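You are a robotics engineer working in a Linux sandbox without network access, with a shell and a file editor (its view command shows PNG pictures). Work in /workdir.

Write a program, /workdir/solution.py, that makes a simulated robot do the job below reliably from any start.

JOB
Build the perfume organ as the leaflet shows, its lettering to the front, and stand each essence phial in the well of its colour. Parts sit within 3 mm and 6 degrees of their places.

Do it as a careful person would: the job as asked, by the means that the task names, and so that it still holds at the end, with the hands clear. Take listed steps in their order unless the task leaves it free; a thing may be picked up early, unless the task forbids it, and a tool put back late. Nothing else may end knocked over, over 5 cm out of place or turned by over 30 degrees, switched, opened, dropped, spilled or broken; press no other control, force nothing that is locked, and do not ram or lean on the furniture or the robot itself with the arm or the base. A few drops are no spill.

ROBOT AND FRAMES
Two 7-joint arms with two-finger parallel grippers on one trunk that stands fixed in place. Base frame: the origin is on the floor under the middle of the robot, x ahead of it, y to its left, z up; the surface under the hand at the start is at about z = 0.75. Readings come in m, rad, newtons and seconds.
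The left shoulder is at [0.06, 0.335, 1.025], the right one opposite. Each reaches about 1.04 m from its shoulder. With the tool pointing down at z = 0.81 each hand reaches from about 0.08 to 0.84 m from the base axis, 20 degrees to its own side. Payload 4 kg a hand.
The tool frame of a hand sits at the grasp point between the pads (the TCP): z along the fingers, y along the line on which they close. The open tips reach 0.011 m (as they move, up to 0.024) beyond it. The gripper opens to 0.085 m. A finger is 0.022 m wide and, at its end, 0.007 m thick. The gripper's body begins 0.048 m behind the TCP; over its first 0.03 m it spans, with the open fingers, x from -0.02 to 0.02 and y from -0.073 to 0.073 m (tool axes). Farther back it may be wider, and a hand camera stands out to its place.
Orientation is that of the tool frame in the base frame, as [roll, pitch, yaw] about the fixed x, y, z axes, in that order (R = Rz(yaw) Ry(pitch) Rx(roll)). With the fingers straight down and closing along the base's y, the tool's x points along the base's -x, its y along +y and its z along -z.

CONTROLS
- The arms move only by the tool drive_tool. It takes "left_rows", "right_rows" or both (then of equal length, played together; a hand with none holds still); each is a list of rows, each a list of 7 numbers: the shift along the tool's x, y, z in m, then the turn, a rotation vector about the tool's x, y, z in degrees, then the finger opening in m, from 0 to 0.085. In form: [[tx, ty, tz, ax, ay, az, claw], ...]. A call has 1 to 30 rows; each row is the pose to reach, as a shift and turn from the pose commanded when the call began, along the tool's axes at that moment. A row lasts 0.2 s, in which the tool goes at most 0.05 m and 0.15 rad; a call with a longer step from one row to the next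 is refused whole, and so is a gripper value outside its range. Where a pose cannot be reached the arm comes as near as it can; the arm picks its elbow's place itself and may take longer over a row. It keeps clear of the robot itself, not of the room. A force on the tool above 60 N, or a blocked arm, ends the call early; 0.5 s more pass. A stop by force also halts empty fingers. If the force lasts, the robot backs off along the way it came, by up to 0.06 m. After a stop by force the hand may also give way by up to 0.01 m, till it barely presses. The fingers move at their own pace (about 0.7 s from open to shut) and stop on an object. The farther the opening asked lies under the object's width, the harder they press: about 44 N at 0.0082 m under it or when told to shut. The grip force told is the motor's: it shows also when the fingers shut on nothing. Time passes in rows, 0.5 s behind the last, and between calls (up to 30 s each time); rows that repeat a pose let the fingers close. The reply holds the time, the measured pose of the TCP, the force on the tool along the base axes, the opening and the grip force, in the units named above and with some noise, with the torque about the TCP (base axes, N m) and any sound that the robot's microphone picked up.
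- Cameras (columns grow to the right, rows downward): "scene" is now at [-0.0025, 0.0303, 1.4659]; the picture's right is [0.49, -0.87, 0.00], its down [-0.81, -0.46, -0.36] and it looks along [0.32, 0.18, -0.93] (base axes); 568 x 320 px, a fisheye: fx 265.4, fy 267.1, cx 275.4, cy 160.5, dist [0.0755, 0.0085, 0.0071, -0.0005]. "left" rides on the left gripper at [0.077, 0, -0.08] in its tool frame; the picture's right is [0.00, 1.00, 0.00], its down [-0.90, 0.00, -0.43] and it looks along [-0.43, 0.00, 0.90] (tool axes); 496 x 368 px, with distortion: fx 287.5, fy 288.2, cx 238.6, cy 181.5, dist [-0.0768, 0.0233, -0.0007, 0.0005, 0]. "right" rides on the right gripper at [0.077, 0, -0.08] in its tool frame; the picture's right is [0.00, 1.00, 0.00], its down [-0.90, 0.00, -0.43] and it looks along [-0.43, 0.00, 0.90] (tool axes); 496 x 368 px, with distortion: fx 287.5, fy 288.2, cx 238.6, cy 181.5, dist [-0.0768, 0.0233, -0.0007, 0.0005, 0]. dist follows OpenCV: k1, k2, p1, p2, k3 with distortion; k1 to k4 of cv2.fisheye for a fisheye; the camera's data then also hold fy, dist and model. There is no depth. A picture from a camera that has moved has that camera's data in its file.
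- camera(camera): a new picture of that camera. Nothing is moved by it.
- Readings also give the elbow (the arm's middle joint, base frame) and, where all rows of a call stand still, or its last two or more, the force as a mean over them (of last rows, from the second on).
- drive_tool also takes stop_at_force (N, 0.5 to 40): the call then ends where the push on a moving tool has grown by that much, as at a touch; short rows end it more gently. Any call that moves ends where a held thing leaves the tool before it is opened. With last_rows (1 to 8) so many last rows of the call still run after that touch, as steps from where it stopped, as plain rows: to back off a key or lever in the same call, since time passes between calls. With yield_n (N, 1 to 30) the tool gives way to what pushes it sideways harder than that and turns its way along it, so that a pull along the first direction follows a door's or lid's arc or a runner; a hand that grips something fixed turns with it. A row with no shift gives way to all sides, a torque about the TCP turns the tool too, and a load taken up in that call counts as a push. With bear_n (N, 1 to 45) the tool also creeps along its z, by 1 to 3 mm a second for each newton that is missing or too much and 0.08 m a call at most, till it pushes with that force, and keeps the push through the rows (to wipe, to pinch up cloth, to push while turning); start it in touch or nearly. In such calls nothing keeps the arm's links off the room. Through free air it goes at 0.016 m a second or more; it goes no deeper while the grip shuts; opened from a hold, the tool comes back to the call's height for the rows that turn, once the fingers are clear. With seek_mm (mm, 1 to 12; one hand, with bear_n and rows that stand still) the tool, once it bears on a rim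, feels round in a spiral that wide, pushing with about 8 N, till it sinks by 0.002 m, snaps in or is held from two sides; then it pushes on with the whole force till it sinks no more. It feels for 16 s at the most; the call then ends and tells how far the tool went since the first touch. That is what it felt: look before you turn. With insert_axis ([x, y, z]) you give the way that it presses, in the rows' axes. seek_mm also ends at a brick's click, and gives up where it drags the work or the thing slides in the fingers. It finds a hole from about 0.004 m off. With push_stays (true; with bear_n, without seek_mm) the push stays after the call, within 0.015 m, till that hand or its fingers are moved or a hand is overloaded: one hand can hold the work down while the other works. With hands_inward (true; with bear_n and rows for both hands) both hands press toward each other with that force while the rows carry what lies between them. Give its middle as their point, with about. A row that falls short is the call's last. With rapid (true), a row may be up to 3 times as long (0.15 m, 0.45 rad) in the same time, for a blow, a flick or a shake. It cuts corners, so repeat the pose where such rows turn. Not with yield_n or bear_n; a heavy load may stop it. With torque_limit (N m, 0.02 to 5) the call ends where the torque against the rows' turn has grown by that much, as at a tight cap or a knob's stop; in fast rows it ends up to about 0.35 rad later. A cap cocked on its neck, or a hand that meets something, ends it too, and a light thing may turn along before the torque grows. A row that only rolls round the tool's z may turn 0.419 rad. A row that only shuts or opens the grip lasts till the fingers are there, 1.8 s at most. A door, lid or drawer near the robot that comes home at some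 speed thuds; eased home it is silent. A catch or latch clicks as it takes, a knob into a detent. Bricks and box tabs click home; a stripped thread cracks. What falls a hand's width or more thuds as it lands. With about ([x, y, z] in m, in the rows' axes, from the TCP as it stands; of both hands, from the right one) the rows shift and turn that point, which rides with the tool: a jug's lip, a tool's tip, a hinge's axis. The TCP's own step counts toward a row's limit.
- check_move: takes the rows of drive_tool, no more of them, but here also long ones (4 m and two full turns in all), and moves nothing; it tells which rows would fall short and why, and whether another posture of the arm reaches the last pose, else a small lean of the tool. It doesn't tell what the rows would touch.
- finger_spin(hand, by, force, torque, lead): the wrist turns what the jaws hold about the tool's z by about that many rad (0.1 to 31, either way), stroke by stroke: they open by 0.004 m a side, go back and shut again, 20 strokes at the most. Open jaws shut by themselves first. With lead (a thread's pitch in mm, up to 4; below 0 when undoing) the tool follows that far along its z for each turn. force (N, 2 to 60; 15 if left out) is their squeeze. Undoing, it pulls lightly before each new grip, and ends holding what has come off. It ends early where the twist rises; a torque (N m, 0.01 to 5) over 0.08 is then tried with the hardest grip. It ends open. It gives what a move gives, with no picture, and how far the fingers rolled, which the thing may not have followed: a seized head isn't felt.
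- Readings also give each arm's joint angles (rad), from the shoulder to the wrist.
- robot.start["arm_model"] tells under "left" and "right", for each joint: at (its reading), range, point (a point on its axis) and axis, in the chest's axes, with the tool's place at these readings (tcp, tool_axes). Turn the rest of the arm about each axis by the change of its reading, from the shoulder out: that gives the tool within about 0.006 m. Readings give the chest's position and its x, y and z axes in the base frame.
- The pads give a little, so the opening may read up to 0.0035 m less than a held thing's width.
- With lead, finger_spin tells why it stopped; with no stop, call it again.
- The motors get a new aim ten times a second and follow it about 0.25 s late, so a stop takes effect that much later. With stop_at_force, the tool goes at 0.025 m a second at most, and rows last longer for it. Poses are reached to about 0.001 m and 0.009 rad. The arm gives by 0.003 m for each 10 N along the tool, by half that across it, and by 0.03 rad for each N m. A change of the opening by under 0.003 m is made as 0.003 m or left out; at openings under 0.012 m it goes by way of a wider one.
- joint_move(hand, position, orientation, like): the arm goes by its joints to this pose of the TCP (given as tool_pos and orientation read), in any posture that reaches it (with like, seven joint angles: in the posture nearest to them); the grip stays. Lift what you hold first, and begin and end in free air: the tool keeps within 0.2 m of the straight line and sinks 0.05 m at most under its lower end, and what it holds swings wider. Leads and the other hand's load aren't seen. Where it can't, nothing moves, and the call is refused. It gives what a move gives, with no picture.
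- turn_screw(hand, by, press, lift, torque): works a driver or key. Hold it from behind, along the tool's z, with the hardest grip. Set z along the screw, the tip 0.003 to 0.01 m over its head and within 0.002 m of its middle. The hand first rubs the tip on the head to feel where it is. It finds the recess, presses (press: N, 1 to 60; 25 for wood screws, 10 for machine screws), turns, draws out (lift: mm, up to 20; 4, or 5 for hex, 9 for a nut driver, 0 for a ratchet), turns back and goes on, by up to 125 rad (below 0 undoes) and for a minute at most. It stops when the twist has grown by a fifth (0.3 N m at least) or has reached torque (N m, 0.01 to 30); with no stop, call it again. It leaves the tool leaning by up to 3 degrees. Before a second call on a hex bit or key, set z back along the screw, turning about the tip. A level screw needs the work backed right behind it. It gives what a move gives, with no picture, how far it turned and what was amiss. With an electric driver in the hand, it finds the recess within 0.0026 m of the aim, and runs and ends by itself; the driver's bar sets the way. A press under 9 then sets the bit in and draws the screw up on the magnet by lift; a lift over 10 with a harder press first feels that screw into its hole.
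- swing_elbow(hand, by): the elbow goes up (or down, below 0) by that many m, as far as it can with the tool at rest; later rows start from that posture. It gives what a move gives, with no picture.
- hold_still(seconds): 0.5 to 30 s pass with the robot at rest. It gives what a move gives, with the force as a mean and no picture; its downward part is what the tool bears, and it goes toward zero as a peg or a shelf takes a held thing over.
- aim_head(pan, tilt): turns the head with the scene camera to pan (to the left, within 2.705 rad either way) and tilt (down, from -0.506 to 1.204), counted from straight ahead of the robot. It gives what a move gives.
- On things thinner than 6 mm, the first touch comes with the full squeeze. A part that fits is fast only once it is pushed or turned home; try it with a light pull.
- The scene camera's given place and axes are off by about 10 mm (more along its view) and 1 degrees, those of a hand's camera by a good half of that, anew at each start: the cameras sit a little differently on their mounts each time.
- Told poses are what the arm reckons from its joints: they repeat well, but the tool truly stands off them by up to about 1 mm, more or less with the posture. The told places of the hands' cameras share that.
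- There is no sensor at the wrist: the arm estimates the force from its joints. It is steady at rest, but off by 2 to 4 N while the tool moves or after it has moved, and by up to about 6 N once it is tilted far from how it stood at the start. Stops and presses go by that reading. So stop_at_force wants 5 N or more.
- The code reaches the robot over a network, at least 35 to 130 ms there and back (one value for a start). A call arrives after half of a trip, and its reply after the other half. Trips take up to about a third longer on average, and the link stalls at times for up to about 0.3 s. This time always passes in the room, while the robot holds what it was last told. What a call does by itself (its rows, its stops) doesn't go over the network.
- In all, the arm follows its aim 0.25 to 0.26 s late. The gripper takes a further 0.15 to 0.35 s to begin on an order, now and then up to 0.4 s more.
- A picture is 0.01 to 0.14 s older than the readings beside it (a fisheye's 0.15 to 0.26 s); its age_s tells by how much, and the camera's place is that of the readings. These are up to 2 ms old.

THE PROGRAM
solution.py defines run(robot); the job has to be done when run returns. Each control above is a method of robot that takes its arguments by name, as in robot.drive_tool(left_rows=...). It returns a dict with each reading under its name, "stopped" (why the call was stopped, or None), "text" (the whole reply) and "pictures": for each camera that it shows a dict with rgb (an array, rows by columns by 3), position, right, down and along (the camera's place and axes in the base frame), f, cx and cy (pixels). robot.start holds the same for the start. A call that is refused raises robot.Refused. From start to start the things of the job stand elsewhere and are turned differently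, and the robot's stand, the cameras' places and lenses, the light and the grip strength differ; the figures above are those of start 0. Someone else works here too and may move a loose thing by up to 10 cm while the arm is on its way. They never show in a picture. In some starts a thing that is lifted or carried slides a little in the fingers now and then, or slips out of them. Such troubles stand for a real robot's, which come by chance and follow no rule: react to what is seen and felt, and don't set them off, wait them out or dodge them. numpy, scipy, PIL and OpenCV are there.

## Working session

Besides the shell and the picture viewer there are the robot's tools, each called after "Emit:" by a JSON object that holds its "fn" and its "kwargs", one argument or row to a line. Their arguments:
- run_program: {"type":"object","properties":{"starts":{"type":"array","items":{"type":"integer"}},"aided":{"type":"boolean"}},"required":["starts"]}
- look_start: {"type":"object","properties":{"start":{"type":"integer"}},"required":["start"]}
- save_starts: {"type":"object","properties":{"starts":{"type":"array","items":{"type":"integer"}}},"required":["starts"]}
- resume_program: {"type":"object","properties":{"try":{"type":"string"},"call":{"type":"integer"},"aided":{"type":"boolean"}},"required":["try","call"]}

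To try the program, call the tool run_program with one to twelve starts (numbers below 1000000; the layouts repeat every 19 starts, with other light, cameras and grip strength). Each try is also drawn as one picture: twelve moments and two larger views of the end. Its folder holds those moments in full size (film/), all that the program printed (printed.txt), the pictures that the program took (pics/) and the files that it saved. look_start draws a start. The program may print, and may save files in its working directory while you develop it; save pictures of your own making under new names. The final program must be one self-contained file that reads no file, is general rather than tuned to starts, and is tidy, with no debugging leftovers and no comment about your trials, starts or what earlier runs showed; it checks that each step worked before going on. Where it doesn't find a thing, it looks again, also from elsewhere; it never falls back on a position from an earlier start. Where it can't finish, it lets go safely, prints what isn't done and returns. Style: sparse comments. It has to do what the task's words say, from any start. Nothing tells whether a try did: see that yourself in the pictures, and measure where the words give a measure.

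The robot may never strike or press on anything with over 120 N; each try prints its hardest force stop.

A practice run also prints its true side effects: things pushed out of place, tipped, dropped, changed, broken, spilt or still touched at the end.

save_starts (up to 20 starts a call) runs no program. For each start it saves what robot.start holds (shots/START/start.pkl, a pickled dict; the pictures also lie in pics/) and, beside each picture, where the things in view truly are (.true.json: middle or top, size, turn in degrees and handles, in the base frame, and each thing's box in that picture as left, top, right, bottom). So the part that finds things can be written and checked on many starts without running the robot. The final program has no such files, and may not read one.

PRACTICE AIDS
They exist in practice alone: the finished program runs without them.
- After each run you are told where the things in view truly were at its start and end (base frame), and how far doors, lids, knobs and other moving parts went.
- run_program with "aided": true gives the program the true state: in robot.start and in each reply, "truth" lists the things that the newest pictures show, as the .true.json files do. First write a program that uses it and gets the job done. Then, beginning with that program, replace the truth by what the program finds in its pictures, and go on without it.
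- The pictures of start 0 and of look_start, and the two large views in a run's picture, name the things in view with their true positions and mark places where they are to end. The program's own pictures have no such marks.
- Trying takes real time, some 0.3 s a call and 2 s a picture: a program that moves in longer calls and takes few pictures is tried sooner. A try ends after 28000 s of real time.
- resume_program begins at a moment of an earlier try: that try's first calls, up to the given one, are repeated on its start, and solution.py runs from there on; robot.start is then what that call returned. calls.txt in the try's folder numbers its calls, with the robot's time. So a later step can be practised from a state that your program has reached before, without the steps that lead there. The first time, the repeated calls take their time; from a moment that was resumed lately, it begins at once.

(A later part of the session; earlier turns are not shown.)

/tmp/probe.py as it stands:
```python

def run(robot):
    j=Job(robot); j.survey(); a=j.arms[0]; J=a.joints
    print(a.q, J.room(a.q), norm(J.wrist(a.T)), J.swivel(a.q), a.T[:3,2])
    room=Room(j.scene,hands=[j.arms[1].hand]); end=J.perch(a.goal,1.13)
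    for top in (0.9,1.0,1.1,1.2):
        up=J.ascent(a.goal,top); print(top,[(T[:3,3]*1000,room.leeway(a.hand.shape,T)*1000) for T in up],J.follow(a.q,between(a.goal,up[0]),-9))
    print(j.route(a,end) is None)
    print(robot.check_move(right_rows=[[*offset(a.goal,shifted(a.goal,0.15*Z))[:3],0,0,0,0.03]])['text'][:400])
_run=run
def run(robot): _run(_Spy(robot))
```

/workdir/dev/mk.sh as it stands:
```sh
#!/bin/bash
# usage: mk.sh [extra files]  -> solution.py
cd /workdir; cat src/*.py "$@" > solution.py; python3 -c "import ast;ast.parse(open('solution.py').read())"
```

```bash
cd /workdir && cat src/b_shapes.py src/e_scene.py
```

```text
# ---------------------------------------------------------------- the kit's parts (given in mm)

FAR = 0.04


class Shape:
    """Solids (for occlusion and clearance), sharp edges and round walls (for fitting)."""

    def __init__(self, period, least):
        self.period = period    # after how many degrees round its upright it looks the same
        self.least = least      # the support from which a fit counts
        self.rests = [np.eye(4)]
        self.solids, self.drums, self.bands, self.marks, self.arrises = [], [], [], [], []
        self.edges, self.core, self.tint = np.zeros((0, 9)), np.zeros((0, 3)), None

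    def box(self, x0, x1, y0, y1, z0, z1):
        self.solids.append((np.array([x0, y0, z0]) * MM, np.array([x1, y1, z1]) * MM, False))

    def drum(self, r, z0, z1):
        self.solids.append((np.array([-r, -r, z0]) * MM, np.array([r, r, z1]) * MM, True))
        self.drums.append((r * MM, z0 * MM, z1 * MM))

    def band(self, r, z, above=0):
        """A line round a wall, made out from close by; above is 1 where it is brighter above, -1 where darker."""
        self.bands.append((r * MM, z * MM, above))

    def arris(self, a, b, r, first, second):
        """The edge from a to b, rounded off with radius r, between faces that look these two ways."""
        axis = np.linspace(a, b, int(norm(np.subtract(b, a)) / 4) + 2)[1:-1] - r * (first + second)
        self.arrises.append((axis * MM, r * MM, first, second))

    def paint(self, points, tint):
        """Points at which every line of sight meets about this colour."""
        self.core, self.tint = np.array(points) * MM, tint

    def mark(self, points, facing=Z, within=180):
        """Points whose colour, seen from about this side, tells which part it is and which way round."""
        self.marks.append((np.array(points) * MM, facing, np.cos(np.radians(within))))

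    def join(self, other, at):
        self.solids += [(lo + at, hi + at, is_round) for lo, hi, is_round in other.solids]
        self.edges = np.vstack([self.edges, other.edges + np.r_[at, np.zeros(6)]])

    def lies(self, R):
        self.rests.append(pose(-Z * (self.skin @ R[2]).min(), R))

    def add_edge(self, points, tangents, brighter):
        rows = np.hstack(np.broadcast_arrays(points * MM, unit(tangents), np.asarray(brighter, float)))
        self.edges = np.vstack([self.edges, rows])

    def line(self, a, b, brighter=(0, 0, 0), step=4):
        a, b = np.array(a, float), np.array(b, float)
        length = norm(b - a)
        along = np.linspace(2, length - 2, max(4, int(length / step)))
        self.add_edge(a + np.outer(along / length, b - a), b - a, brighter)

    def outline(self, x0, x1, y0, y1, z, inside=0, step=4):
        """A level rectangle; inside is 1 where it is brighter than its surroundings, -1 where darker."""
        self.line((x0, y0, z), (x1, y0, z), inside * Y, step)
        self.line((x0, y1, z), (x1, y1, z), -inside * Y, step)
        self.line((x0, y0, z), (x0, y1, z), inside * X, step)
        self.line((x1, y0, z), (x1, y1, z), -inside * X, step)

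    def circle(self, x, y, z, r, inside=0, count=32):
        out = ring(1, count)
        self.add_edge([x, y, z] + r * out, np.cross(Z, out), -inside * out)

    def skin(self):
        """Points over the surfaces of the solids."""
        parts = []
        for lo, hi, is_round in self.solids:
            axes = [np.linspace(a, b, min(int((b - a) / 0.005) + 2, 40)) for a, b in zip(lo, hi)]
            if is_round:
                parts += [ring(hi[0], 16, z) for z in axes[2]] + [ring(hi[0] / 2, 6, hi[2])]
            else:
                for k in range(3):
                    face = [axis[[0, -1]] if i == k else axis for i, axis in enumerate(axes)]
                    parts.append(np.stack(np.meshgrid(*face), -1).reshape(-1, 3))
        return np.vstack(parts)

    def inner(self):
        """Points well inside the solids."""
        grids = [np.meshgrid(*[np.linspace(a, b, 2 * int((b - a) / 0.012) + 3)[1:-1] for a, b in zip(lo, hi)])
                 for lo, hi, _ in self.solids]
        return np.vstack([np.stack(grid, -1).reshape(-1, 3) for grid in grids])

    def ball(self):
        middle = (self.corners.min(0) + self.corners.max(0)) / 2
        return middle, norm(self.corners - middle).max()

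    def corners(self):
        return np.array([c for lo, hi, _ in self.solids for c in itertools.product(*zip(lo, hi))])

    def distance(self, points):
        """How near the points come to the solids (below zero: inside), up to a finger's length."""
        lo, hi = self.corners.min(0) - FAR, self.corners.max(0) + FAR
        points = points[((points > lo) & (points < hi)).all(1)]
        least = FAR
        for lo, hi, is_round in self.solids if len(points) else ():
            out = np.maximum(lo - points, points - hi)
            if is_round:
                out = np.c_[norm(points[:, :2]) - hi[0], out[:, 2]]
            least = min(least, (norm(np.maximum(out, 0)) + np.minimum(out.max(1), 0)).min())
        return least

    def contour(self, eye):
        """Edge samples, with the outlines of the round walls as seen from eye."""
        rows, out = [self.edges], ring(1, 36) @ turn(Z, np.degrees(np.arctan2(eye[1], eye[0])) + 5).T
        for r, z, above in self.bands if norm(eye) < 0.24 else ():
            front = out[(unit(eye - r * out - z * Z) * out).sum(1) > 0.25]
            rows.append(np.c_[r * front + z * Z, np.cross(Z, front), 0 * front + above * Z])
        for axis, r, first, second in self.arrises:
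            tangents = 0 * axis + np.cross(first, second)
            normals = unit(np.cross(tangents, eye - axis))
            normals *= np.sign(normals @ (first + second))[:, None]
            points = axis + r * normals
            plain = ~hidden(Thing(self, np.eye(4)), points, 2 * points - eye, -0.3 * MM)      # against the background
            rows.append(np.c_[points, tangents, 0 * axis][plain & (np.minimum(normals @ first, normals @ second) > -0.03)])
        for r, z0, z1 in self.drums:
            near = out @ eye > r
            rims = r * out + np.outer(np.where(near, z0, z1), Z)
            rows.append(np.c_[rims, np.cross(Z, out), 0 * out])
            if norm(eye[:2]) > 1.5 * r:
                spread = np.arccos(r / norm(eye[:2]))
                for a in np.arctan2(eye[1], eye[0]) + np.array([-spread, spread]):
                    rows.append([[r * np.cos(a), r * np.sin(a), z, 0, 0, 1, 0, 0, 0]
                                 for z in np.linspace(z0 + 1.5 * MM, z1 - 1.5 * MM, 6)])
        return np.vstack(rows)


def ring(r, count, z=0.0):
    a = np.arange(count) * 2 * np.pi / count
    return np.c_[r * np.cos(a), r * np.sin(a), np.full(count, z)]


# Colours as (log red/green, log blue/green, log brightness); a tint also has its tolerances.
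BASE_RGB = np.array([118, 88, 72])
DARK_WOOD = (0.27, -0.19, 4.2), (0.1, 0.12, 0.35)
PLATE, CREST_BACK = (-0.04, -0.15, 4.2), (0.22, -0.12, 4.35)
AMBER = (0.33, -0.72, 4.55), (0.13, 0.25, 0.4)
COLOURS = {'yellow': (0.17, -1.1, 4.98), 'green': (-0.53, -0.6, 4.69), 'white': (0.03, -0.02, 5.45),
           'orange': (0.65, -0.62, 4.92), 'red': (0.97, -0.07, 4.61), 'purple': (0.42, 0.67, 4.72),
           'pink': (0.5, 0.2, 5.24), 'blue': (-0.26, 0.61, 4.74), 'brown': (0.33, -0.23, 4.48),
           'black': (0.03, 0.01, 4.36), 'teal': (-0.86, 0.01, 4.73), 'grey': (0.0, 0.03, 5.04),
           'green tier': (-0.25, -0.19, 4.81), 'pink tier': (0.2, 0.03, 5.35), 'cream tier': (0.04, -0.1, 5.45)}
ROWS = {'green tier': ('brown', 'black', 'teal', 'grey'), 'pink tier': ('red', 'purple', 'pink', 'blue'),
        'cream tier': ('yellow', 'green', 'white', 'orange')}       # from the lowest step up, left to right

SPAN = 112                      # half the distance between the cheeks
BOARD, CHANNEL_TOP, CHANNEL_Y, RING_Y, RING_TOP = 14, 23, 21, -87, 21.8
STEPS = [(-81, -33, 20), (-33, 15, 52), (15, 63, 84), (63, 81, 160)]     # front, back, height
PIN = 12
WELLS, WELL_FLOOR, TIER_TOP = (-75, -25, 25, 75), 4.3, 16.6
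CREST_BAR, CREST_TOP = 9.8, 46
PHIAL_TOP, POT_TOP, STRIPS_TOP = 58, 30, 65
TOPPLED = (90, 22, 45, 68, 115)         # the leans at which a round part that has fallen is looked for


def base_shape():
    s = Shape(360, 0.7)
    s.box(-135, 135, -110, 110, 0, BOARD)
    for x in (-SPAN, SPAN):
        for side in (-1, 1):
            s.box(x + side * 7.5 - 2, x + side * 7.5 + 2, CHANNEL_Y - 85.5, CHANNEL_Y + 85.5, BOARD, CHANNEL_TOP)
        s.outline(x - 9.5, x + 9.5, CHANNEL_Y - 85.5, CHANNEL_Y + 85.5, CHANNEL_TOP, 1, 6)
        s.outline(x - 5.5, x + 5.5, CHANNEL_Y - 81.5, CHANNEL_Y + 81.5, CHANNEL_TOP, -1, 6)
    s.box(-15.5, 15.5, RING_Y - 15.5, RING_Y + 15.5, BOARD, RING_TOP)
    s.circle(0, RING_Y, RING_TOP, 15.8, 1)
    s.circle(0, RING_Y, RING_TOP, 12.65, -1)
    return s


def cheek_shape():
    s = Shape(360, 0.52)
    below = 9
    for front, back, top in STEPS:
        s.box(-5, 5, front, back, 0, top)
        s.box(-2.5, 2.5, (front + back) / 2 - 2.5, (front + back) / 2 + 2.5, top, top + PIN)
        for x in (-5, 5):
            s.line((x, front, top), (x, back, top), step=3)
            s.line((x, front, below), (x, front, top))
        s.line((-5, front, top), (5, front, top))
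        s.line((-5, front, below), (5, front, below))
        below = top
    s.line((-5, 81, below), (5, 81, below))
    for x in (-5, 5):
        s.line((x, 81, 9), (x, 81, below), step=8)
    s.paint([(0, y, z) for z in (15, 45, 75, 114, 150) for front, back, top in STEPS if z < top
             for y in range(front + 6, back, 10)], DARK_WOOD)
    s.mark(s.core / MM)
    for side in (-90, 90):
        s.lies(turn(Y, side))
    return s


def tier_shape():
    s = Shape(180, 0.65)
    s.box(-122, 122, -22, 22, 0, TIER_TOP)
    s.outline(-122, 122, -22, 22, TIER_TOP, 0, 6)
    s.mark([(x, y, TIER_TOP - 1) for x in (-98, -50, 0, 50, 98) for y in (-12, 0, 12)])
    for x in WELLS:
        s.circle(x, 0, TIER_TOP, 13)
        s.mark(ring(3, 8, 9) + x * X, Z, 32)
    for x in (-SPAN, SPAN):
        s.circle(x, 0, TIER_TOP, 3.2, -1, 12)
    return s


def crest_shape():
    s = Shape(180, 0.55)
    s.box(-122, 122, -9, 9, 0, CREST_BAR)
    s.box(-89, 89, -5, 5, CREST_BAR, CREST_TOP - 1)
    s.outline(-122, 122, -9, 9, CREST_BAR)
    for side in (-1, 1):
        s.circle(SPAN * side, 0, CREST_BAR, 3.65, 0, 24)
        s.line((-122, 9 * side, 0), (122, 9 * side, 0), step=8)
        s.arris((-87, 6 * side, CREST_TOP), (87, 6 * side, CREST_TOP), 3.5, side * Y, Z)
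        s.arris((90 * side, -6, CREST_TOP), (90 * side, 6, CREST_TOP), 3.5, side * X, Z)
        for end in (-1, 1):
            s.line((122 * end, 9 * side, 0), (122 * end, 9 * side, CREST_BAR))
            s.arris((90 * end, 6 * side, CREST_BAR), (90 * end, 6 * side, CREST_TOP), 3.5, side * Y, end * X)
        s.mark([(x, 6 * side, z) for x in range(-72, 73, 12) for z in (21, 26, 31)], side * Y, 76)
    s.paint([(x, 0, 9) for x in (-104, -96, 96, 104)] + [(x, 0, 45) for x in range(-80, 81, 16)], DARK_WOOD)
    s.lies(turn(X, 94.6))
    return s


def phial_shape():
    s = Shape(0, 0.52)
    s.drum(10, 42, PHIAL_TOP - 1)
    s.drum(12.5, 0.8, 36)
    for z, above in ((7.4, 0), (20.2, 1), (30.1, -1), (33.9, 0)):
        s.band(12.5, z, above)
    s.mark(ring(2.5, 8, PHIAL_TOP - 4))
    for lean in TOPPLED:
        s.lies(turn(X, lean))
    return s


def pot_shape():
    s = Shape(0, 0.6)
    s.drum(12, 0, POT_TOP)
    s.box(-7, 7, -7, 7, POT_TOP, STRIPS_TOP)
    s.paint(np.vstack([ring(8, 8, 9), ring(8, 8, 18)]), AMBER)
    s.mark(s.core / MM)
    for lean in TOPPLED:
        s.lies(turn(X, lean))
    return s


def leaflet_shape():
    s = Shape(360, 0.55)
    s.box(-225, 225, 0, 305, -6, 0)
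    s.outline(-210, 210, 0, 300, 0, 0, 12)
    for y in (95, 184, 270):
        s.line((-200, y, 0), (200, y, 0), step=12)
    s.outline(109, 193, 13, 81, 0, -1, 3)
    s.paint([(x, y, 0) for x in range(115, 190, 8) for y in (18, 24, 77)], DARK_WOOD)
    s.mark(s.core / MM)
    s.rests = [pose(R=turn(X, 60))]
    return s


def tip_reach(width):
    """How far the finger tips stand beyond the TCP at this opening."""
    return 0.024 - 0.057 + np.sqrt(0.057 ** 2 - (width / 2 - 0.0055) ** 2)


def hand_shape(width):
    return opened_hand(int(np.clip(round(width / MM), 0, 85)))


@functools.lru_cache(maxsize=None)
def opened_hand(width):
    s = Shape(360, 0)
    a, tip = width / 2, tip_reach(width * MM) / MM
    knuckle = 64 + 0.26 * a
    for side in (-1, 1):
        for x, y0, y1, z0, z1 in [(11, a, a + 7, tip - 8, tip), (11, a, a + 13, tip - 40, tip - 7),
                                  (15, a, a + 34, tip - 55, tip - 40),
                                  (19, 0.5 * a, (a + 40 + knuckle) / 2, tip - 70, tip - 55),
                                  (19, 0.3 * a, knuckle, -96, tip - 70)]:
            s.box(-x, x, *sorted((side * y0, side * y1)), z0, z1)
        s.line((9, side * a, tip), (-9, side * a, tip), -side * Y, 1)
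        s.line((-11, side * a, tip - 3), (-11, side * a, tip - 24), -side * Y, 1)
    s.box(-20, 20, -42, 42, -100, -48)
    s.box(-40, 40, -40, 40, -260, -98)
    s.box(-50, 50, -50, 50, -350, -260)
    s.box(-56, -30, -18, 18, -122, -80)
    s.box(38, 100, -18, 18, -125, -78)
    s.box(38, 82, -48, 48, -168, -135)
    return s


class Thing:
    def __init__(self, shape, T=None, name=''):
        self.shape, self.T, self.name = shape, T, name

    @property
    def middle(self):
        return apply(self.T, self.shape.ball[0])

    def distance(self, points):
        return self.shape.distance(apply(inverse(self.T), points))

    def clashes(self, others):
        inner = apply(self.T, self.shape.inner)
        return any(other.distance(inner) < 0 for other in others)


# ---------------------------------------------------------------- what stands where

BASE, CHEEK, TIER, CREST = base_shape(), cheek_shape(), tier_shape(), crest_shape()
PHIAL, POT, LEAFLET = phial_shape(), pot_shape(), leaflet_shape()
SHAPES = (BASE, LEAFLET, CHEEK, TIER, CREST, PHIAL, POT)
STANDING = (0.004, 0.004, 0.001, 0.004, 0.004, 0.03)
FLAT = (0.004, 0.004, 0.003, 0.0005, 0.0005, 0.03)
HALF_TURN = pose(R=turn(Z, 180))
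MAT = 0.009                     # how far the mat under the base stands above the table
LEDGES = 0.0185 + 0.016 * np.arange(7)      # about these heights the organ has faces that things can land on


class Part(Thing):
    """A thing of the job: the hues of its marks, its seat on another part, and what must be in place before it."""

    def __init__(self, name, shape, hues=(), on=None, seat=(0, 0, 0), needs=()):
        super().__init__(shape, None, name)
        self.last = None        # its pose before it went missing
        self.lead = None        # while it is missing: a point where something like it was glimpsed
        self.snag = 0.0         # the height at which the finger tips have met something beside it
        self.hues, self.on, self.seat, self.needs = np.reshape(hues, (-1, 3)), on, pose(np.array(seat) * MM), needs

    @property
    def home(self):
        return self.on.T @ self.seat

    @property
    def ready(self):
        return self.on is not None and self.on.T is not None and all(part.placed for part in self.needs)

    @property
    def placed(self):
        if self.on is None or self.T is None or self.on.T is None:
            return False
        D = inverse(self.home) @ self.T
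        return norm(D[:3, 3]) < 3 * MM and lean_of(D) < 4.5 and (abs(yaw_of(D)) < 4.5 or not self.shape.period)

    def mismatch(self, hues):
        """How far these hues are from the part's own; about 1 is usual."""
        costs = np.minimum((((hues - self.hues) / (0.13, 0.15, 0.3)) ** 2).mean(1), 12)
        return np.nanmean(costs) if np.isfinite(costs).any() else 3.0 * len(costs)


def askew(shape, T):
    """Poses near T, with one end or side raised."""
    size = np.ptp(shape.corners, axis=0)
    turns = [turn(axis, sign * min(np.degrees(0.01 / length), 8)) for axis, length in ((X, size[1]), (Y, size[0]))
             for sign in (-1, 1)]
    return [T, shifted(T, 0.01 * Z)] + [shifted(T @ pose(R=R), up * Z) for R in turns for up in (0, 0.005)]


@functools.lru_cache(maxsize=None)
def carcass(parts):
    """The base with these parts in their seats, as one shape."""
    s = base_shape()
    for part in parts:
        s.join(part.shape, part.seat[:3, 3])
    return s


class Scene:
    def __init__(self):
        self.level = 0.759
        self.base, self.leaflet = Part('base', BASE), Part('leaflet', LEAFLET, [DARK_WOOD[0]])
        seats = [(0, CHANNEL_Y + (front + back) / 2, BOARD + top) for front, back, top in STEPS]
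        cheeks = [Part(f'{side} cheek', CHEEK, [DARK_WOOD[0]], self.base, (x, CHANNEL_Y, BOARD))
                  for side, x in (('left', -SPAN), ('right', SPAN))]
        tiers = [Part(name, TIER, [COLOURS[name]] + [COLOURS[well] - 0.6 * Z for well in wells], self.base, seat, cheeks)
                 for (name, wells), seat in zip(ROWS.items(), seats)]
        crest = Part('crest', CREST, [PLATE, CREST_BACK], self.base, seats[3], cheeks)
        phials = [Part(f'{well} phial', PHIAL, [COLOURS[well]], tier, (x, 0, WELL_FLOOR), [tier])
                  for tier in tiers[::-1] for x, well in zip(WELLS, ROWS[tier.name])]
        pot = Part('strip pot', POT, [AMBER[0]], self.base, (0, RING_Y, BOARD))
        self.steps = [cheeks, *([tier] for tier in tiers), [crest], phials, [pot]]
        self.parts = [part for step in self.steps for part in step]
        self.things = [self.base, self.leaflet, *self.parts]

    def known(self, *but):
        return [thing for thing in self.things if thing.T is not None and thing not in but]

    def missing(self, shape=None):
        return [thing for thing in self.things if thing.T is None and shape in (None, thing.shape)]

    def bears(self, part):
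        return any(other.placed and part in other.needs for other in self.parts)

    def put(self, thing, T):
        """Gives a thing a new pose, or None if it is gone; what is seated on it goes along."""
        for part in self.parts:
            if part.on is thing and part.placed:
                self.put(part, None if T is None else T @ inverse(thing.T) @ part.T)
        thing.T, thing.last = T, thing.T

    def body(self, thing):
        """The shape by which a thing is measured, for the base with the frame built on it; and the other things."""
        built = tuple(part for part in self.parts if part.on is thing and part.shape in (CHEEK, TIER) and part.placed)
        return carcass(built) if built else thing.shape, self.known(thing, *built)

    def shown(self, thing, view):
        shape, others = self.body(thing)
        return view.sees(apply(thing.T, shape.inner), others).mean() > (0.4 if thing is self.base else 0.6)

    def confirm(self, thing, views, hands=()):
        """The thing's pose by these pictures if they show it about where it was; else None."""
        shape, others = self.body(thing)
        others += hands
        found = refit(shape, thing.T, views, others, STANDING, LOOSE, askew(shape, thing.T))
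        hues = colours(Thing(thing.shape, found.T), views, others)
        alike = found.support > 0.62 or np.isnan(hues).all() or thing.mismatch(hues) < 6
        dbg('  confirm', thing.name, [v.n for v in views], '%.2f %.2f' % (found.support, found.weakest), found.count, 'hue %.1f' % thing.mismatch(hues), change(thing.T, found.T) * 1000)  # DBG
        keep(views[-1], thing.name, [Thing(thing.shape, found.T)], others)  # DBG
        return found.T if alike and found.support > 0.8 * thing.shape.least and found.weakest > 0.22 else None

    def review(self, views, region=TABLE):
        """Brings all that these pictures show well up to date."""
        for thing in self.things:
            buried = thing.shape is CHEEK and self.bears(thing)
            if thing.T is not None and thing is not self.leaflet and not buried:
                if sum(self.shown(thing, view) for view in views) > 1:
                    self.put(thing, self.confirm(thing, views))
        self.search(views, region)

    def search(self, views, region=TABLE):
        """Looks for all missing things: first standing on the table or in a seat, then as they may have fallen."""
        table, ledges = [self.level - MAT / 2], self.level + LEDGES
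        for thing in self.things:
            thing.lead = None
        for shape in filter(self.missing, SHAPES):
            fits = self.in_seats(shape, views) + self.resting(shape, shape.rests[0], table, views, region)
            for part, found in self.identify(shape, fits, views).items():
                part.T = found.T
        for shape in filter(self.missing, SHAPES[2:]):
            fits = [found for rest in shape.rests[1:] for found in self.resting(shape, rest, table, views, region)]
            plain = sum(found.support > 0.68 for found in self.identify(shape, fits, views).values())
            if plain < len(self.missing(shape)) and self.base.T is not None:
                fits += [found for rest in shape.rests
                         for found in self.resting(shape, rest, ledges, views, around(self.base.T, 0.15))]
            for part, found in self.identify(shape, fits, views).items():
                part.T = found.T

    def in_seats(self, shape, views):
        known = self.known()
        return [refit(shape, part.home, views, known, STANDING, LOOSE, askew(shape, part.home))
                for part in self.parts if part.shape is shape and part.ready and not part.placed]

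    def resting(self, shape, rest, heights, views, region):
        """Fits of the shape where it may rest like this at about one of these heights."""
        known, fits, R = self.known(), [], rest[:3, :3]
        yaws = range(0, max(shape.period, 1), 2) if rest is shape.rests[0] else range(0, 360, 2 if shape.period else 6)
        hits = sorted((hit for z in heights for hit in scan(shape, shifted(rest, z * Z), views, region, yaws)),
                      key=lambda hit: -hit[0])
        free = (T for _, T in hits if not Thing(shape, shifted(T, MAT / 2 * Z)).clashes(known))
        for T in itertools.islice(free, len(self.missing(shape)) + 6):
            found = max((fit(shape, shifted(T, Z * up), views, known, LOOSE) for up in (-MAT / 2, MAT / 2)),
                        key=lambda f: f.support)
            if found.support > 0.42:
                found = fit(shape, found.T, views, known, LOOSE)
            flat = turn(Z, yaw_of(found.T[:3, :3] @ R.T)) @ R
            flat = fit(shape, pose(Thing(shape, found.T).middle - flat @ shape.ball[0], flat), views, known, FLAT)
            fits.append(flat if flat.support > found.support - 0.05 else found)
        fits.sort(key=merit, reverse=True)
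        if shape.period and sum(found.support > 0.68 for found in fits) < len(self.missing(shape)):
            fits[:4] = [polish(shape, found, views, known, LOOSE) for found in fits[:4]]
        return fits

    def identify(self, shape, fits, views):
        """Tells by the colours which fit is which missing part, and which way round."""
        wanted, known, chosen = self.missing(shape), self.known(), {}
        for found in sorted(fits, key=lambda found: (found.support > shape.least, merit(found)), reverse=True):
            thing = Thing(shape, found.T)
            if found.support > 0.38 and found.count > 30 and not thing.clashes(known + list(chosen)):
                chosen[thing] = found
        costs, turned = np.zeros((len(wanted), len(chosen))), {}
        for j, (thing, found) in enumerate(chosen.items()):
            others = known + [other for other in chosen if other is not thing and chosen[other].support > shape.least]
            ways = [thing.T, thing.T @ HALF_TURN][:1 + (shape.period == 180)]
            hues = [colours(Thing(shape, T), views, others) for T in ways]
            for i, part in enumerate(wanted):
                cost = [part.mismatch(seen) for seen in hues]
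                costs[i, j], turned[i, j] = min(cost), found._replace(T=ways[np.argmin(cost)])
                if min(cost) < 2.5 and part.lead is None:
                    part.lead = thing.middle
                if found.support < shape.least or len(cost) > 1 and np.ptp(cost) < 0.8:
                    costs[i, j] = np.inf
        pairs = zip(*linear_sum_assignment(np.minimum(costs, 2.5) + 0.1 * np.arange(len(chosen))))
        pairs = list(pairs); [dbg('  found', wanted[i].name, '%.2f hue %.1f lean %.0f' % (turned[i, j].support, costs[i, j], lean_of(turned[i, j].T)), turned[i, j].T[:3, 3] * 1000) for i, j in pairs if costs[i, j] < 2.5]  # DBG
        return {wanted[i]: turned[i, j] for i, j in pairs if costs[i, j] < 2.5}


class Room:
    """The known things, and where the missing ones last stood, as obstacles."""

    def __init__(self, scene, *but, hands=()):
        ghosts = [Thing(thing.shape, thing.last) for thing in scene.missing() if thing.last is not None and thing not in but]
        self.things = scene.known(*but) + ghosts + list(hands)
        self.cloud = np.vstack([np.zeros((0, 3))] + [apply(thing.T, thing.shape.skin) for thing in self.things])
        unseen = ghosts + [Thing(thing.shape, shifted(thing.shape.rests[0], scene.level * Z)) for thing in scene.missing()]
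        self.floor = max([scene.level + STRIPS_TOP * MM] + [apply(thing.T, thing.shape.corners)[:, 2].max() for thing in unseen])

    def gap(self, shape, T):
        return shape.distance(apply(inverse(T), self.cloud))

    def screened(self, points, T):
        """The share of the points that something hides from the camera of a hand at pose T."""
        eye = apply(T, MOUNT[:3, 3])
        near = [thing for thing in self.things if norm(thing.middle - eye) < thing.shape.ball[1] + 0.2]
        return np.any([np.zeros(len(points))] + [hidden(thing, points, eye, 2 * MM) for thing in near], 0).mean()

    def leeway(self, shape, T):
        """The gap, also to whatever may have come to stand on the table unseen."""
        return min(apply(T, shape.corners)[:, 2].min() - self.floor, self.gap(shape, T))
```

```bash
cd /workdir && cat src/c_vision.py src/d_search.py; cat dev/dbg.py; cat dev/drop.py; cat /tmp/d1.py; wc /tmp/s62.py
```

```text
# ---------------------------------------------------------------- pictures and model fitting

MOUNT = pose([0.077, 0, -0.08], turn(Y, -25.48) @ turn(Z, 90))      # a hand camera in its tool's frame


def camera_pose(picture):
    u, _, vt = np.linalg.svd(np.column_stack([picture['right'], picture['down'], picture['along']]))
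    return pose(picture['position'], u @ vt)


def hue(rgb):
    r, g, b = np.moveaxis(np.log(np.asarray(rgb) + 8), -1, 0)
    return np.stack([r - g, b - g, (r + g + b) / 3], -1)


def likeness(rgb, tint):
    return np.exp(-0.5 * (((hue(rgb) - tint[0]) / tint[1]) ** 2).sum(-1))


class Eye:
    """What is known about one hand camera: its true mount, the error of its told place and its colour gains."""

    def __init__(self):
        self.fix, self.bias = np.eye(4), np.zeros(3)
        self.gain = np.ones(3)


class View:
    def __init__(self, picture, eye, width):
        self.eye, self.told = eye, shifted(camera_pose(picture), eye.bias)
        self.tool = self.told @ inverse(MOUNT)
        self.rgb = cv2.GaussianBlur(picture['rgb'].astype(np.float32), (0, 0), 0.6)
        self.focal = np.array([picture['f'], picture['fy']])
        self.centre = np.array([picture['cx'], picture['cy']])
        self.dist = picture['dist']
        self.hand = Thing(hand_shape(width), self.tool)
        self.tints = {}

    @property
    def T(self):
        return self.told @ self.eye.fix

    def project(self, points):
        q = apply(inverse(self.T), points)
        depth = np.maximum(q[..., 2], 1e-6)
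        x, y = np.clip(q[..., 0] / depth, -2, 2), np.clip(q[..., 1] / depth, -2, 2)
        k1, k2, p1, p2, k3 = self.dist
        r = x * x + y * y
        bent = np.stack([x * k + 2 * p1 * x * y + p2 * (r + 2 * x * x),
                         y * k + p1 * (r + 2 * y * y) + 2 * p2 * x * y], -1)
        return bent * self.focal + self.centre

    def inside(self, uv, margin=3):
        height, width = self.rgb.shape[:2]
        return ((uv >= margin) & (uv <= [width - 1 - margin, height - 1 - margin])).all(-1)

    def sample(self, uv, image=None):
        uv = np.float32(uv)
        grid = uv.reshape(len(uv), -1, 2)
        out = cv2.remap(self.rgb if image is None else image, grid, None, cv2.INTER_LINEAR,
                        borderMode=cv2.BORDER_REPLICATE)
        return out.reshape(*uv.shape[:-1], -1)

    def free(self):
        """1 where the picture is not taken up by the hand."""
        height, width = self.rgb.shape[:2]
        rays = (np.mgrid[2:width:4, 2:height:4].T.reshape(-1, 2) - self.centre) / self.focal
        rays *= 1 - self.dist[0] * (rays ** 2).sum(1, keepdims=True)
        covered = hidden(self.hand, apply(self.T, 0.3 * np.c_[rays, np.ones(len(rays))]), self.T[:3, 3], 3 * MM)
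        return cv2.resize(np.float32(~covered).reshape(height // 4, -1), (width, height))

    def likeness(self, tint):
        if tint not in self.tints:
            self.tints[tint] = np.float32(likeness(self.rgb * self.eye.gain, tint))
        return self.tints[tint]

    def colour(self, points, others=()):
        """The median colour at those of the points that it sees, or None."""
        points = points[self.sees(points, others)]
        return np.median(self.sample(self.project(points)), 0) * self.eye.gain if len(points) > 2 else None

    def sees(self, points, others=(), own=None):
        ok = self.inside(self.project(points))
        if not ok.any():
            return ok
        eye, inside = self.T[:3, 3], points[ok]
        middle = inside.mean(0)
        way, girth = unit(eye - middle), norm(inside - middle).max()
        covered = hidden(own, inside, eye, -0.3 * MM) if own else np.zeros(len(inside), bool)
        for thing in others if own and own.shape is self.hand.shape else [self.hand, *others]:
            if norm(np.cross(thing.middle - eye, way)) < girth + thing.shape.ball[1]:
                covered |= hidden(thing, inside, eye, 1.5 * MM)
        ok[ok] = ~covered
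        return ok


def hidden(thing, points, eye, grow):
    """Which lines of sight from the points to the eye pass through the thing."""
    back = inverse(thing.T)
    start = apply(back, points)
    way = apply(back, eye) - start
    way[abs(way) < 1e-9] = 1e-9
    hit = np.zeros(len(start), bool)
    for lo, hi, is_round in thing.shape.solids:
        a, b = (lo - grow - start) / way, (hi + grow - start) / way
        enter = np.maximum(np.minimum(a, b).max(1), 0)
        leave = np.minimum(np.maximum(a, b).min(1), 0.85)
        through = enter < leave
        if is_round:
            t = np.clip(-(start * way)[:, :2].sum(1) / (way ** 2)[:, :2].sum(1), enter, leave)
            through &= norm((start + t[:, None] * way)[:, :2]) < hi[0] + grow
        hit |= through
    return hit


class Matches:
    """The picture's edge nearest to each visible edge sample of a thing, within reach pixels."""

    def __init__(self, view, thing, others, reach):
        self.view = view
        rows = thing.shape.contour(apply(inverse(thing.T), view.T[:3, 3]))
        world = apply(thing.T, rows[:, :3])
        R = thing.T[:3, :3]
        uv = view.project(world)
        tangent = view.project(world + MM * rows[:, 3:6] @ R.T) - uv
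        keep = view.sees(world, others, thing) & (norm(tangent) > 0.25 * view.focal[0] * MM / norm(world - view.T[:3, 3]))
        rows, world, uv, tangent = rows[keep], world[keep], uv[keep], unit(tangent[keep])
        self.index = np.flatnonzero(keep)
        self.points, self.normal = rows[:, :3], tangent[:, ::-1] * [1, -1]
        self.found, self.weight = uv, np.zeros(len(uv))
        if not len(uv):
            return
        steps = np.arange(-reach - 1, reach + 1.01, 0.5)
        across = uv[:, None] + steps[:, None] * self.normal[:, None]
        profile = sum(view.sample(across + k * tangent[:, None]) for k in (-1, 0, 1)) / 3
        slope = profile[:, 2:] - profile[:, :-2]
        strength = norm(slope) / np.sqrt(profile.mean((1, 2))[:, None] / 120 + 0.15)
        sign = np.sign(((view.project(world + MM * rows[:, 6:] @ R.T) - uv) * self.normal).sum(1))
        sign[norm(rows[:, 6:]) == 0] = 0
        left, mid, right = strength[:, :-2], strength[:, 1:-1], strength[:, 2:]
        peak = (mid >= left) & (mid > right) & (sign[:, None] * slope[:, 1:-1, 1] >= 0)
        best = np.argmax(peak * np.sqrt(mid) * np.exp(-0.5 * (steps[2:-2] / reach) ** 2), 1)
        at = np.arange(len(uv)), best
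        shift = 0.25 * (right[at] - left[at]) / np.maximum(2 * mid[at] - left[at] - right[at], 1e-6)
        self.found = uv + (steps[2:-2][best] + shift * peak[at])[:, None] * self.normal
        self.weight = peak[at] * np.clip((mid[at] - 3) / 9, 0, 1)

    def linearise(self, T):
        """Pixel errors at pose T, the samples' places, and how the errors grow as those move."""
        world = apply(T, self.points)
        uv = self.view.project(world)
        slope = np.stack([((self.view.project(world + 1e-5 * e) - uv) * self.normal).sum(1) for e in (X, Y, Z)], 1)
        return ((uv - self.found) * self.normal).sum(1), world, slope / 1e-5


# support: the share of the visible edge samples that the pictures confirm; weakest: that for its worst axis
Fit = collections.namedtuple('Fit', 'T support weakest count information')
WIDE = (8, 5, 3, 2, 2)


def jacobian(T, world, slope):
    local = slope @ T[:3, :3]
    return np.hstack([local, np.cross(apply(inverse(T), world), local)])


def fit(shape, start, views, others, spread, frame=None, reaches=(5, 3, 2, 2)):
    """Moves a shape onto its edges; spread says how freely, along and about the axes of frame or the base's."""
    thing = Thing(shape, start)
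    A = adjoint(inverse(pose(start[:3, 3]) if frame is None else frame) @ start)
    stiffness = A.T @ np.diag(1 / np.square(spread)) @ A
    views = [view for view in views if view.inside(view.project(apply(start, shape.inner))).any()]
    for reach in reaches:
        matches = [m for m in (Matches(view, thing, others, reach) for view in views) if len(m.points)]
        for scale in (0.5 * reach, 0.3 * reach, 0.2 * reach):
            H, g = stiffness.copy(), stiffness @ offset(start, thing.T)
            for m in matches:
                error, world, slope = m.linearise(thing.T)
                J, w = jacobian(thing.T, world, slope), m.weight / (1 + (error / scale) ** 2)
                H += J.T @ (J * w[:, None])
                g += J.T @ (w * error)
            thing.T = nudged(thing.T, -np.linalg.solve(H, g))
    good, count, firm, whole = 0, 0, np.zeros(2), np.full(2, 1e-9)
    for m in matches:
        error, _, slope = m.linearise(thing.T)
        confirmed, bearing = m.weight * (abs(error) < 0.9), (unit(slope) @ thing.T[:3, :2]) ** 4
        good, count = good + confirmed.sum(), count + len(error)
        firm, whole = firm + confirmed @ bearing, whole + bearing.sum(0)
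    return Fit(thing.T, good / max(count, 1), (firm / whole).min(), count, H)


def merit(found):
    return (found.support - 0.4) * found.count


def polish(shape, found, views, others, spread):
    """Shakes a middling fit out of a false hold."""
    kicks = np.eye(6)[[0, 0, 1, 1, 2, 5]] * np.c_[[0.0035, 0.007, 0.0035, 0.007, 0.004, 0.035]]
    for _ in range(3 if 0.36 < found.support < 0.68 else 0):
        best = max((fit(shape, moved(found.T, kick), views, others, spread) for kick in (*kicks, *-kicks)), key=merit)
        if best.support < found.support + 0.02:
            break
        found = best
    return found


def refit(shape, T, views, others, firm, loose, guesses, frame=None):
    """The fit close to T, unless one of the other guesses leads to a plainly better one."""
    kept = fit(shape, T, views, others, firm, frame, WIDE)
    if kept.support > 0.75 and kept.weakest > 0.45:
        return kept
    other = max((fit(shape, guess, views, others, loose, frame, WIDE) for guess in guesses), key=merit)
    dbg('   refit', *['| %.2f %.2f %d %s' % (f.support, f.weakest, f.count, offset(T, f.T) * 1000) for f in (kept, other)])  # DBG
    gain = max(other.support - kept.support, (other.weakest - kept.weakest) / 2.5)
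    return other if other.support > max(0.65, kept.support) and gain > 0.2 else kept


# ---------------------------------------------------------------- searching the table

CELL = 0.0025
LOOSE = (0.01, 0.01, 0.006, 0.05, 0.05, 0.05)
TABLE = (0.12, 0.92, -0.54, 0.70)       # the region searched: x from, x to, y from, y to


def around(T, reach):
    x, y = T[:2, 3]
    return x - reach, x + reach, y - reach, y + reach


def level_plane(views, z, xs, ys):
    """For each view: where the cells of the level plane z lie in it, and how freely it sees them."""
    grid = np.stack(np.broadcast_arrays(xs[:, None], ys, z), -1)
    coarse = cv2.resize(grid, (len(ys) // 2, len(xs) // 2), interpolation=cv2.INTER_AREA)
    for view in views:
        uv = cv2.resize(np.float32(view.project(coarse)), (len(ys), len(xs)))
        inside = view.inside(uv, 4)
        if inside.any():
            yield view, uv, inside * view.sample(uv, view.free)[..., 0]


def edge_map(views, z, xs, ys):
    """Edge strength and direction (as a doubled angle) on the level plane z, over all views."""
    total, seen = np.zeros((len(xs), len(ys), 2), np.float32), np.full((len(xs), len(ys)), 0.1, np.float32)
    for view, uv, free in level_plane(views, z, xs, ys):
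        flat = cv2.GaussianBlur(view.sample(cv2.resize(uv, None, fx=2, fy=2)), (0, 0), 0.7)
        gx, gy = (cv2.Sobel(flat, -1, a, 1 - a, scale=1 / 8) for a in (0, 1))
        xx, yy, xy, light = (cv2.transform(a, np.ones((1, 3))) for a in (gx * gx, gy * gy, gx * gy, flat))
        edges = cv2.merge([a / (xx + yy + 20 + 0.25 * light) for a in (xx - yy, 2 * xy)])
        total += cv2.resize(edges, (len(ys), len(xs)), interpolation=cv2.INTER_AREA) * free[..., None]
        seen += free
    return cv2.split(total / np.maximum(seen, min(len(views), 3))[..., None])


def tint_map(views, z, xs, ys, tint):
    total, seen = np.zeros((len(xs), len(ys)), np.float32), np.full((len(xs), len(ys)), 0.1, np.float32)
    for view, uv, free in level_plane(views, z, xs, ys):
        total += view.sample(uv, view.likeness(tint))[..., 0] * free
        seen += free
    return total / seen


def scan(shape, rest, views, region, yaws):
    """The likely poses, best first and with their scores, of a shape that rests like pose rest on a level face."""
    above = rest[:3, 3] + [1e-3, 0, 10]
    rows = shape.contour(apply(inverse(rest), above))
    points, tangents = apply(rest, rows[:, :3]), rows[:, 3:6] @ rest[:3, :3].T
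    keep = np.flatnonzero((abs(tangents[:, 2]) < 0.75) & ~hidden(Thing(shape, rest), points, above, -0.3 * MM))
    keep = keep[np.linspace(0, len(keep) - 1, min(len(keep), 90)).astype(int)]
    points, tangents, core = points[keep], tangents[keep], apply(rest, shape.core)
    pad = int(norm(np.vstack([points, core])[:, :2]).max() / CELL) + 2
    nx, ny = (2 * int((b - a) / CELL / 2) for a, b in (region[:2], region[2:]))
    xs, ys = (start + CELL * np.arange(-pad, n + pad) for start, n in ((region[0], nx), (region[2], ny)))

    def layers(points, make, *more):
        levels = np.round(points[:, 2] / 0.005)
        maps = {k: make(views, points[levels == k, 2].mean(), xs, ys, *more) for k in set(levels)}
        return [maps[k] for k in levels]

    def gather(points, maps, weights):
        total = np.zeros((nx, ny), np.float32)
        for (i, j, _), part, weight in zip(np.round(points / CELL).astype(int) + pad, maps, weights):
            cv2.scaleAdd(part[i:i + nx, j:j + ny], weight / len(points), total, total)
        return total

    (along, askew), tints = zip(*layers(points, edge_map)), layers(core, tint_map, shape.tint)
    best, best_yaw = np.zeros((nx, ny), np.float32), np.zeros((nx, ny))
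    for yaw in yaws:
        R = turn(Z, yaw).T
        doubled = 2 * (np.arctan2(tangents[:, 1], tangents[:, 0]) + np.radians(yaw + 90))
        score = gather(points @ R, along, np.cos(doubled)) + gather(points @ R, askew, np.sin(doubled))
        if len(core):
            score *= np.clip(gather(core @ R, tints, np.ones(len(core))) / 0.45, 0.2, 1) ** 2
        best_yaw[score > best] = yaw
        best = np.maximum(best, score)
    peaks = np.argwhere((best == cv2.dilate(best, np.ones((5, 5)))) & (best > 0.03))
    return [(best[i, j], pose([xs[i + pad], ys[j + pad], 0], turn(Z, best_yaw[i, j])) @ rest)
            for i, j in sorted(peaks, key=lambda at: -best[tuple(at)])[:100]]


def colours(thing, views, others):
    """The hue at each of the thing's marks, or NaN where no picture shows it."""
    found = []
    for points, facing, least in thing.shape.marks:
        points, facing = apply(thing.T, points), thing.T[:3, :3] @ facing
        seen = [view.colour(points, others) for view in views if unit(view.T[:3, 3] - points.mean(0)) @ facing >= least]
        seen = [colour for colour in seen if colour is not None]
        found.append(np.median(hue(seen), 0) if seen else [np.nan] * 3)
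    return np.reshape(found, (-1, 3))


def calibrate(eye, base, views):
    """Solves for the camera's true mount and the base's pose, from views of the base and the finger tips."""
    wobble = np.diag(np.square([0.2 * MM] * 3 + [0.0007] * 3))
    for stray in (0.035, 0.015, 0.006, 0.006):
        H = np.diag(1 / np.square([0.008] * 3 + [0.02] * 3 + [0.1, 0.1, 0.1, 0.002, 0.002, 1]))
        g = H @ np.r_[offset(np.eye(4), eye.fix), offset(level(base.T), base.T)]
        for view, seen in views.items():
            found = fit(base.shape, view.T @ seen, [view], [], LOOSE, reaches=(3, 2))
            views[view] = inverse(view.T) @ found.T
            if found.support < 0.75 or found.count < 80 or norm(offset(base.T, found.T)[:2]) > stray:
                continue
            # How the base seems to move as the mount does, in the base's axes.
            A = adjoint(inverse(views[view]))
            W = np.linalg.inv(np.linalg.inv(found.information) + A @ wobble @ A.T)
            J = np.hstack([A, -np.eye(6)])
            H += J.T @ W @ J
            g += J.T @ W @ offset(base.T, found.T)
            tips = fit(view.hand.shape, view.tool, [view], [], [0.005] * 3 + [1e-5] * 3, reaches=(8, 4, 2))
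            if tips.support > 0.8:
                J = np.hstack([adjoint(inverse(view.tool) @ view.T)[:3], np.zeros((3, 6))]) / (0.5 * MM)
                H += J.T @ J
                g += J.T @ offset(view.tool, tips.T)[:3] / (0.5 * MM)
        step = -np.linalg.solve(H, g)
        eye.fix, base.T = nudged(eye.fix, step[:6]), nudged(base.T, step[6:])

# ---- development only
import pickle, time, traceback
np.set_printoptions(precision=1,suppress=True,linewidth=200)
_T=[]; _L=[]; _V=[]; _K=[]; _N=[0,0]; _R=[None]
def dbg(*a): _L.append(' '.join(str(x) for x in a))
def calls(): return _N[0]
def seen(arm,view):
    view.n=len(_V); p=dict(_R[0]); p['rgb']=cv2.imencode('.png',p['rgb'])[1]
    _V.append(dict(side=arm.side,pic=p,width=arm.width,fix=arm.eye.fix,gain=arm.eye.gain,call=_N[0],told=arm.told,q=arm.q,world={t.name:t.T for t in _J[0].scene.things},held=arm.held and arm.held.name,grip=arm.hold))
def keep(view,label,things,others):
    nm={BASE:'BASE',CHEEK:'CHEEK',TIER:'TIER',CREST:'CREST',PHIAL:'PHIAL',POT:'POT',LEAFLET:'LEAFLET'}
    _K.append((view.n,label,[(nm[t.shape],t.T) for t in things]))
class _Spy:
    def __init__(s,r): s.r=r; s.start=r.start; s.Refused=r.Refused; s.truth={}
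    def __getattr__(s,n):
        def f(**k):
            rep=getattr(s.r,n)(**k); _N[0]+=1
            if n=='camera': _R[0]=rep['pictures'][k['camera']]
            if 'sound' in rep['text'].lower() or 'thud' in rep['text'].lower(): dbg('  SOUND',_N[0],[l for l in rep['text'].split('\n') if 'sound' in l.lower() or 'thud' in l.lower()])
            if 'out of reach' in rep['text']: dbg('  NOTE SHORT',_N[0],[l for l in rep['text'].split('\n') if 'out of reach' in l])
            s.last=rep; s.stop=rep.get('stopped') if n!='camera' else getattr(s,'stop',None); _T.append((_N[0],n,rep.get('time_s'),rep.get('stopped'),[rep.get(a+b) for a in ('left_','right_') for b in ('tool_pos','width','contact_force')])); _N[1]=rep.get('time_s',_N[1])
            return rep
        return f
_J=[None]; _init=Job.__init__
def _i(self,robot): _J[0]=self; _init(self,robot)
Job.__init__=_i
_run=run
def run(robot):
    t0=time.time()
    try: _run(_Spy(robot))
    except Exception: dbg(traceback.format_exc()); print(traceback.format_exc()[-600:])
    print('calls',_N[0],'sim',_N[1],'pics',len(_V),'real %.0f'%(time.time()-t0))
    open('log.txt','w').write('\n'.join(_L)+'\n'); pickle.dump(dict(views=_V,keep=_K,calls=_T),open('views.pkl','wb'))

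_pick=Fitter.pick
def _drop(self,part,plan):
    _pick(self,part,plan)
    if part.name in DROPS:
        where,off,tilt=DROPS.pop(part.name); arm=plan.arm
        P0=(shifted(part.T,np.array(off)) if where=='here' else pose(apply(self.scene.base.T,off),part.T[:3,:3]))
        for t,a in itertools.product((tilt,-tilt,0.7*tilt,-0.7*tilt),(0,) if where=='here' else (0,30,-30,60,-60,90,-90,130,-130,180)):
            ax=arm.T[:3,0 if part.shape.period else 1]
            T=pose(P0[:3,3],turn(Z,a)@turn(ax,t)@P0[:3,:3])@inverse(arm.hold)
            if arm.reaches(T,0.25) and (where=='here' or self.travel(arm,T)): break
        else: return
        if where=='here': arm.line(T)
        dbg('NOTE drop',part.name,T[:3,3]*1000,'call',calls())
        arm.fingers(arm.grip.opening); arm.play([arm.goal]*4); arm.fingers(0)
Fitter.pick=_drop
DROPS={'green phial':('here',(-0.02,0.0,0.05),40),'orange phial':('here',(-0.02,0.02,0.05),-35),'red phial':('here',(0,-0.01,0.01),-50),'blue phial':('here',(0.03,0.03,0.05),40),'black phial':('here',(0.0,0.03,0.02),45),'grey phial':('here',(0.0,-0.03,0.02),-45),'strip pot':('here',(0.08,0,0.02),-50)}
  11  442 7527 /tmp/s62.py
```

```bash
cd /workdir && cat /tmp/s62.py | cut -c1-200; dev/mk.sh dev/dbg.py /tmp/s62.py /tmp/probe.py; tail -5 runs/029_start62/calls.txt | cut -c1-200; sed -n '338,343p' runs/029_start62/calls.txt | cut -c1-220
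```

```text
_W={'base': [[0.002701624685231441, 0.9999961770154754, -0.0005892185455992153, 0.4892931082215536], [-0.9999958023132633, 0.0027022397556514892, 0.0010455889041368698, 0.10023166360139982], [0.001047
_E={'left': ([[0.9999940996065183, -0.0008478029118958561, -0.003328961155013725, 0.0028883977813243785], [0.0008534905216793872, 0.9999981780395752, 0.001707475170869186, -0.0017998309384508768], [0.
_B=[-0.00025, 0.0003500000000000014, 0.00039999999999997725]
def _survey(self):
    for t in self.scene.things: t.T=None if _W[t.name] is None else np.array(_W[t.name])
    for a in self.arms:
        a.eye.fix,a.eye.gain=map(np.array,_E[a.side]); a.correct(np.array(_B)*a.sign); a.claw=a.width; a.look()
    self.scene.level=self.scene.base.T[2,3]
    self.spots=[]
Workshop.survey=_survey
337 691.4 s drive_tool
338 692.6 s drive_tool
339 694.0 s drive_tool
340 695.5 s drive_tool
341 696.9 s drive_tool
338 692.6 s drive_tool
339 694.0 s drive_tool
340 695.5 s drive_tool
341 696.9 s drive_tool
```

Emit:
{"fn": "resume_program", "kwargs": {
  "try": "029_start62",
  "call": 341,
  "aided": true
}}

```text
start 62: the program ran to its end; ended at 698 s after 3 calls; force stops 0; side effects: or crest is still touched; picture: runs/032_start62/film.png
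truly, at the start (base frame, m): organ base middle [0.488, 0.1, 0.77], turned -90.0 degrees; stepped cheek middle [0.576, -0.218, 0.845], turned -180.0 degrees; stepped cheek middle [0.628, -0.218, 0.845], turned -180.0 degrees; green tier middle [0.479, 0.39, 0.767], turned -90.0 degrees; brown essence phial middle [0.461, -0.272, 0.788], turned -69.0 degrees; black essence phial middle [0.393, -0.203, 0.788], turned -111.0 degrees; teal essence phial middle [0.519, -0.154, 0.788], turned -43.0 degrees; grey essence phial middle [0.461, -0.095, 0.788], turned -108.0 degrees; pink tier middle [0.555, 0.39, 0.767], turned -90.0 degrees; red essence phial middle [0.403, -0.095, 0.788], turned -160.0 degrees; purple essence phial middle [0.519, -0.272, 0.788], turned -17.0 degrees; pink essence phial middle [0.461, -0.154, 0.788], turned -95.0 degrees; blue essence phial middle [0.403, -0.272, 0.788], turned -121.0 degrees; cream tier middle [0.403, 0.39, 0.767], turned -90.0 degrees; yellow essence phial middle [0.519, -0.213, 0.788], turned -30.0 degrees; green essence phial middle [0.461, -0.213, 0.788], turned -82.0 degrees
truly, at the end (base frame, m): organ base middle [0.488, 0.1, 0.77], turned -90.0 degrees; stepped cheek middle [0.51, -0.012, 0.859], turned -90.0 degrees; stepped cheek middle [0.509, 0.212, 0.859], turned -90.0 degrees; green tier middle [0.452, 0.1, 0.801], turned -90.0 degrees; brown essence phial middle [0.461, -0.272, 0.788], turned -69.0 degrees; black essence phial middle [0.392, -0.202, 0.788], turned -110.0 degrees; teal essence phial middle [0.519, -0.154, 0.788], turned -43.0 degrees; grey essence phial middle [0.434, -0.124, 0.772], turned -76.0 degrees; pink tier middle [0.501, 0.1, 0.833], turned -90.0 degrees; red essence phial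 middle [0.403, -0.095, 0.788], turned -160.0 degrees; purple essence phial middle [0.519, -0.272, 0.788], turned -17.0 degrees; pink essence phial middle [0.461, -0.154, 0.788], turned -95.0 degrees; blue essence phial middle [0.525, -0.23, 0.772], turned 86.0 degrees; cream tier middle [0.549, 0.1, 0.865], turned -90.0 degrees; yellow essence phial middle [0.548, 0.174, 0.89], turned 61.0 degrees; green essence phial middle [0.408, -0.223, 0.772], turned -35.0 degrees
[ 0.2  1.2 -0.8  0.9  0.6  1.9 -0.3] 0.1830400000000001 0.654050061336271 44.81654986130256 [-0.4 -0.3 -0.9]
0.9 [(array([ 490.5, -105.6,  900. ]), np.float64(-5.623640509512015))] [ 0.2  1.1 -0.9  0.9  0.6  1.9 -0.3]
1.0 [(array([ 490.5, -105.6, 1000. ]), 40.0), (array([ 479.6, -111.8, 1000. ]), 40.0)] [ 0.3  1.  -0.9  0.7  0.6  2.2 -0.2]
1.1 [(array([ 490.5, -105.6, 1100. ]), 40.0), (array([ 439.7, -134.4, 1100. ]), 40.0)] [ 0.4  1.  -0.8  0.2  0.7  2.5 -0. ]
1.2 [(array([ 490.5, -105.6, 1103.3]), 40.0), (array([ 380. , -168.2, 1200. ]), 40.0)] [ 0.5  1.  -0.8  0.2  0.7  2.5  0. ]
True
right hand would fall short: row 1 (row 1: joint 6 at its end (1 is at the shoulder); short by 0.014 m and 0.017 rad; no clear posture reaches the last pose from here; it does with the tool turned by [0.227, -0.07, -0.105] rad about the base axes)
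```

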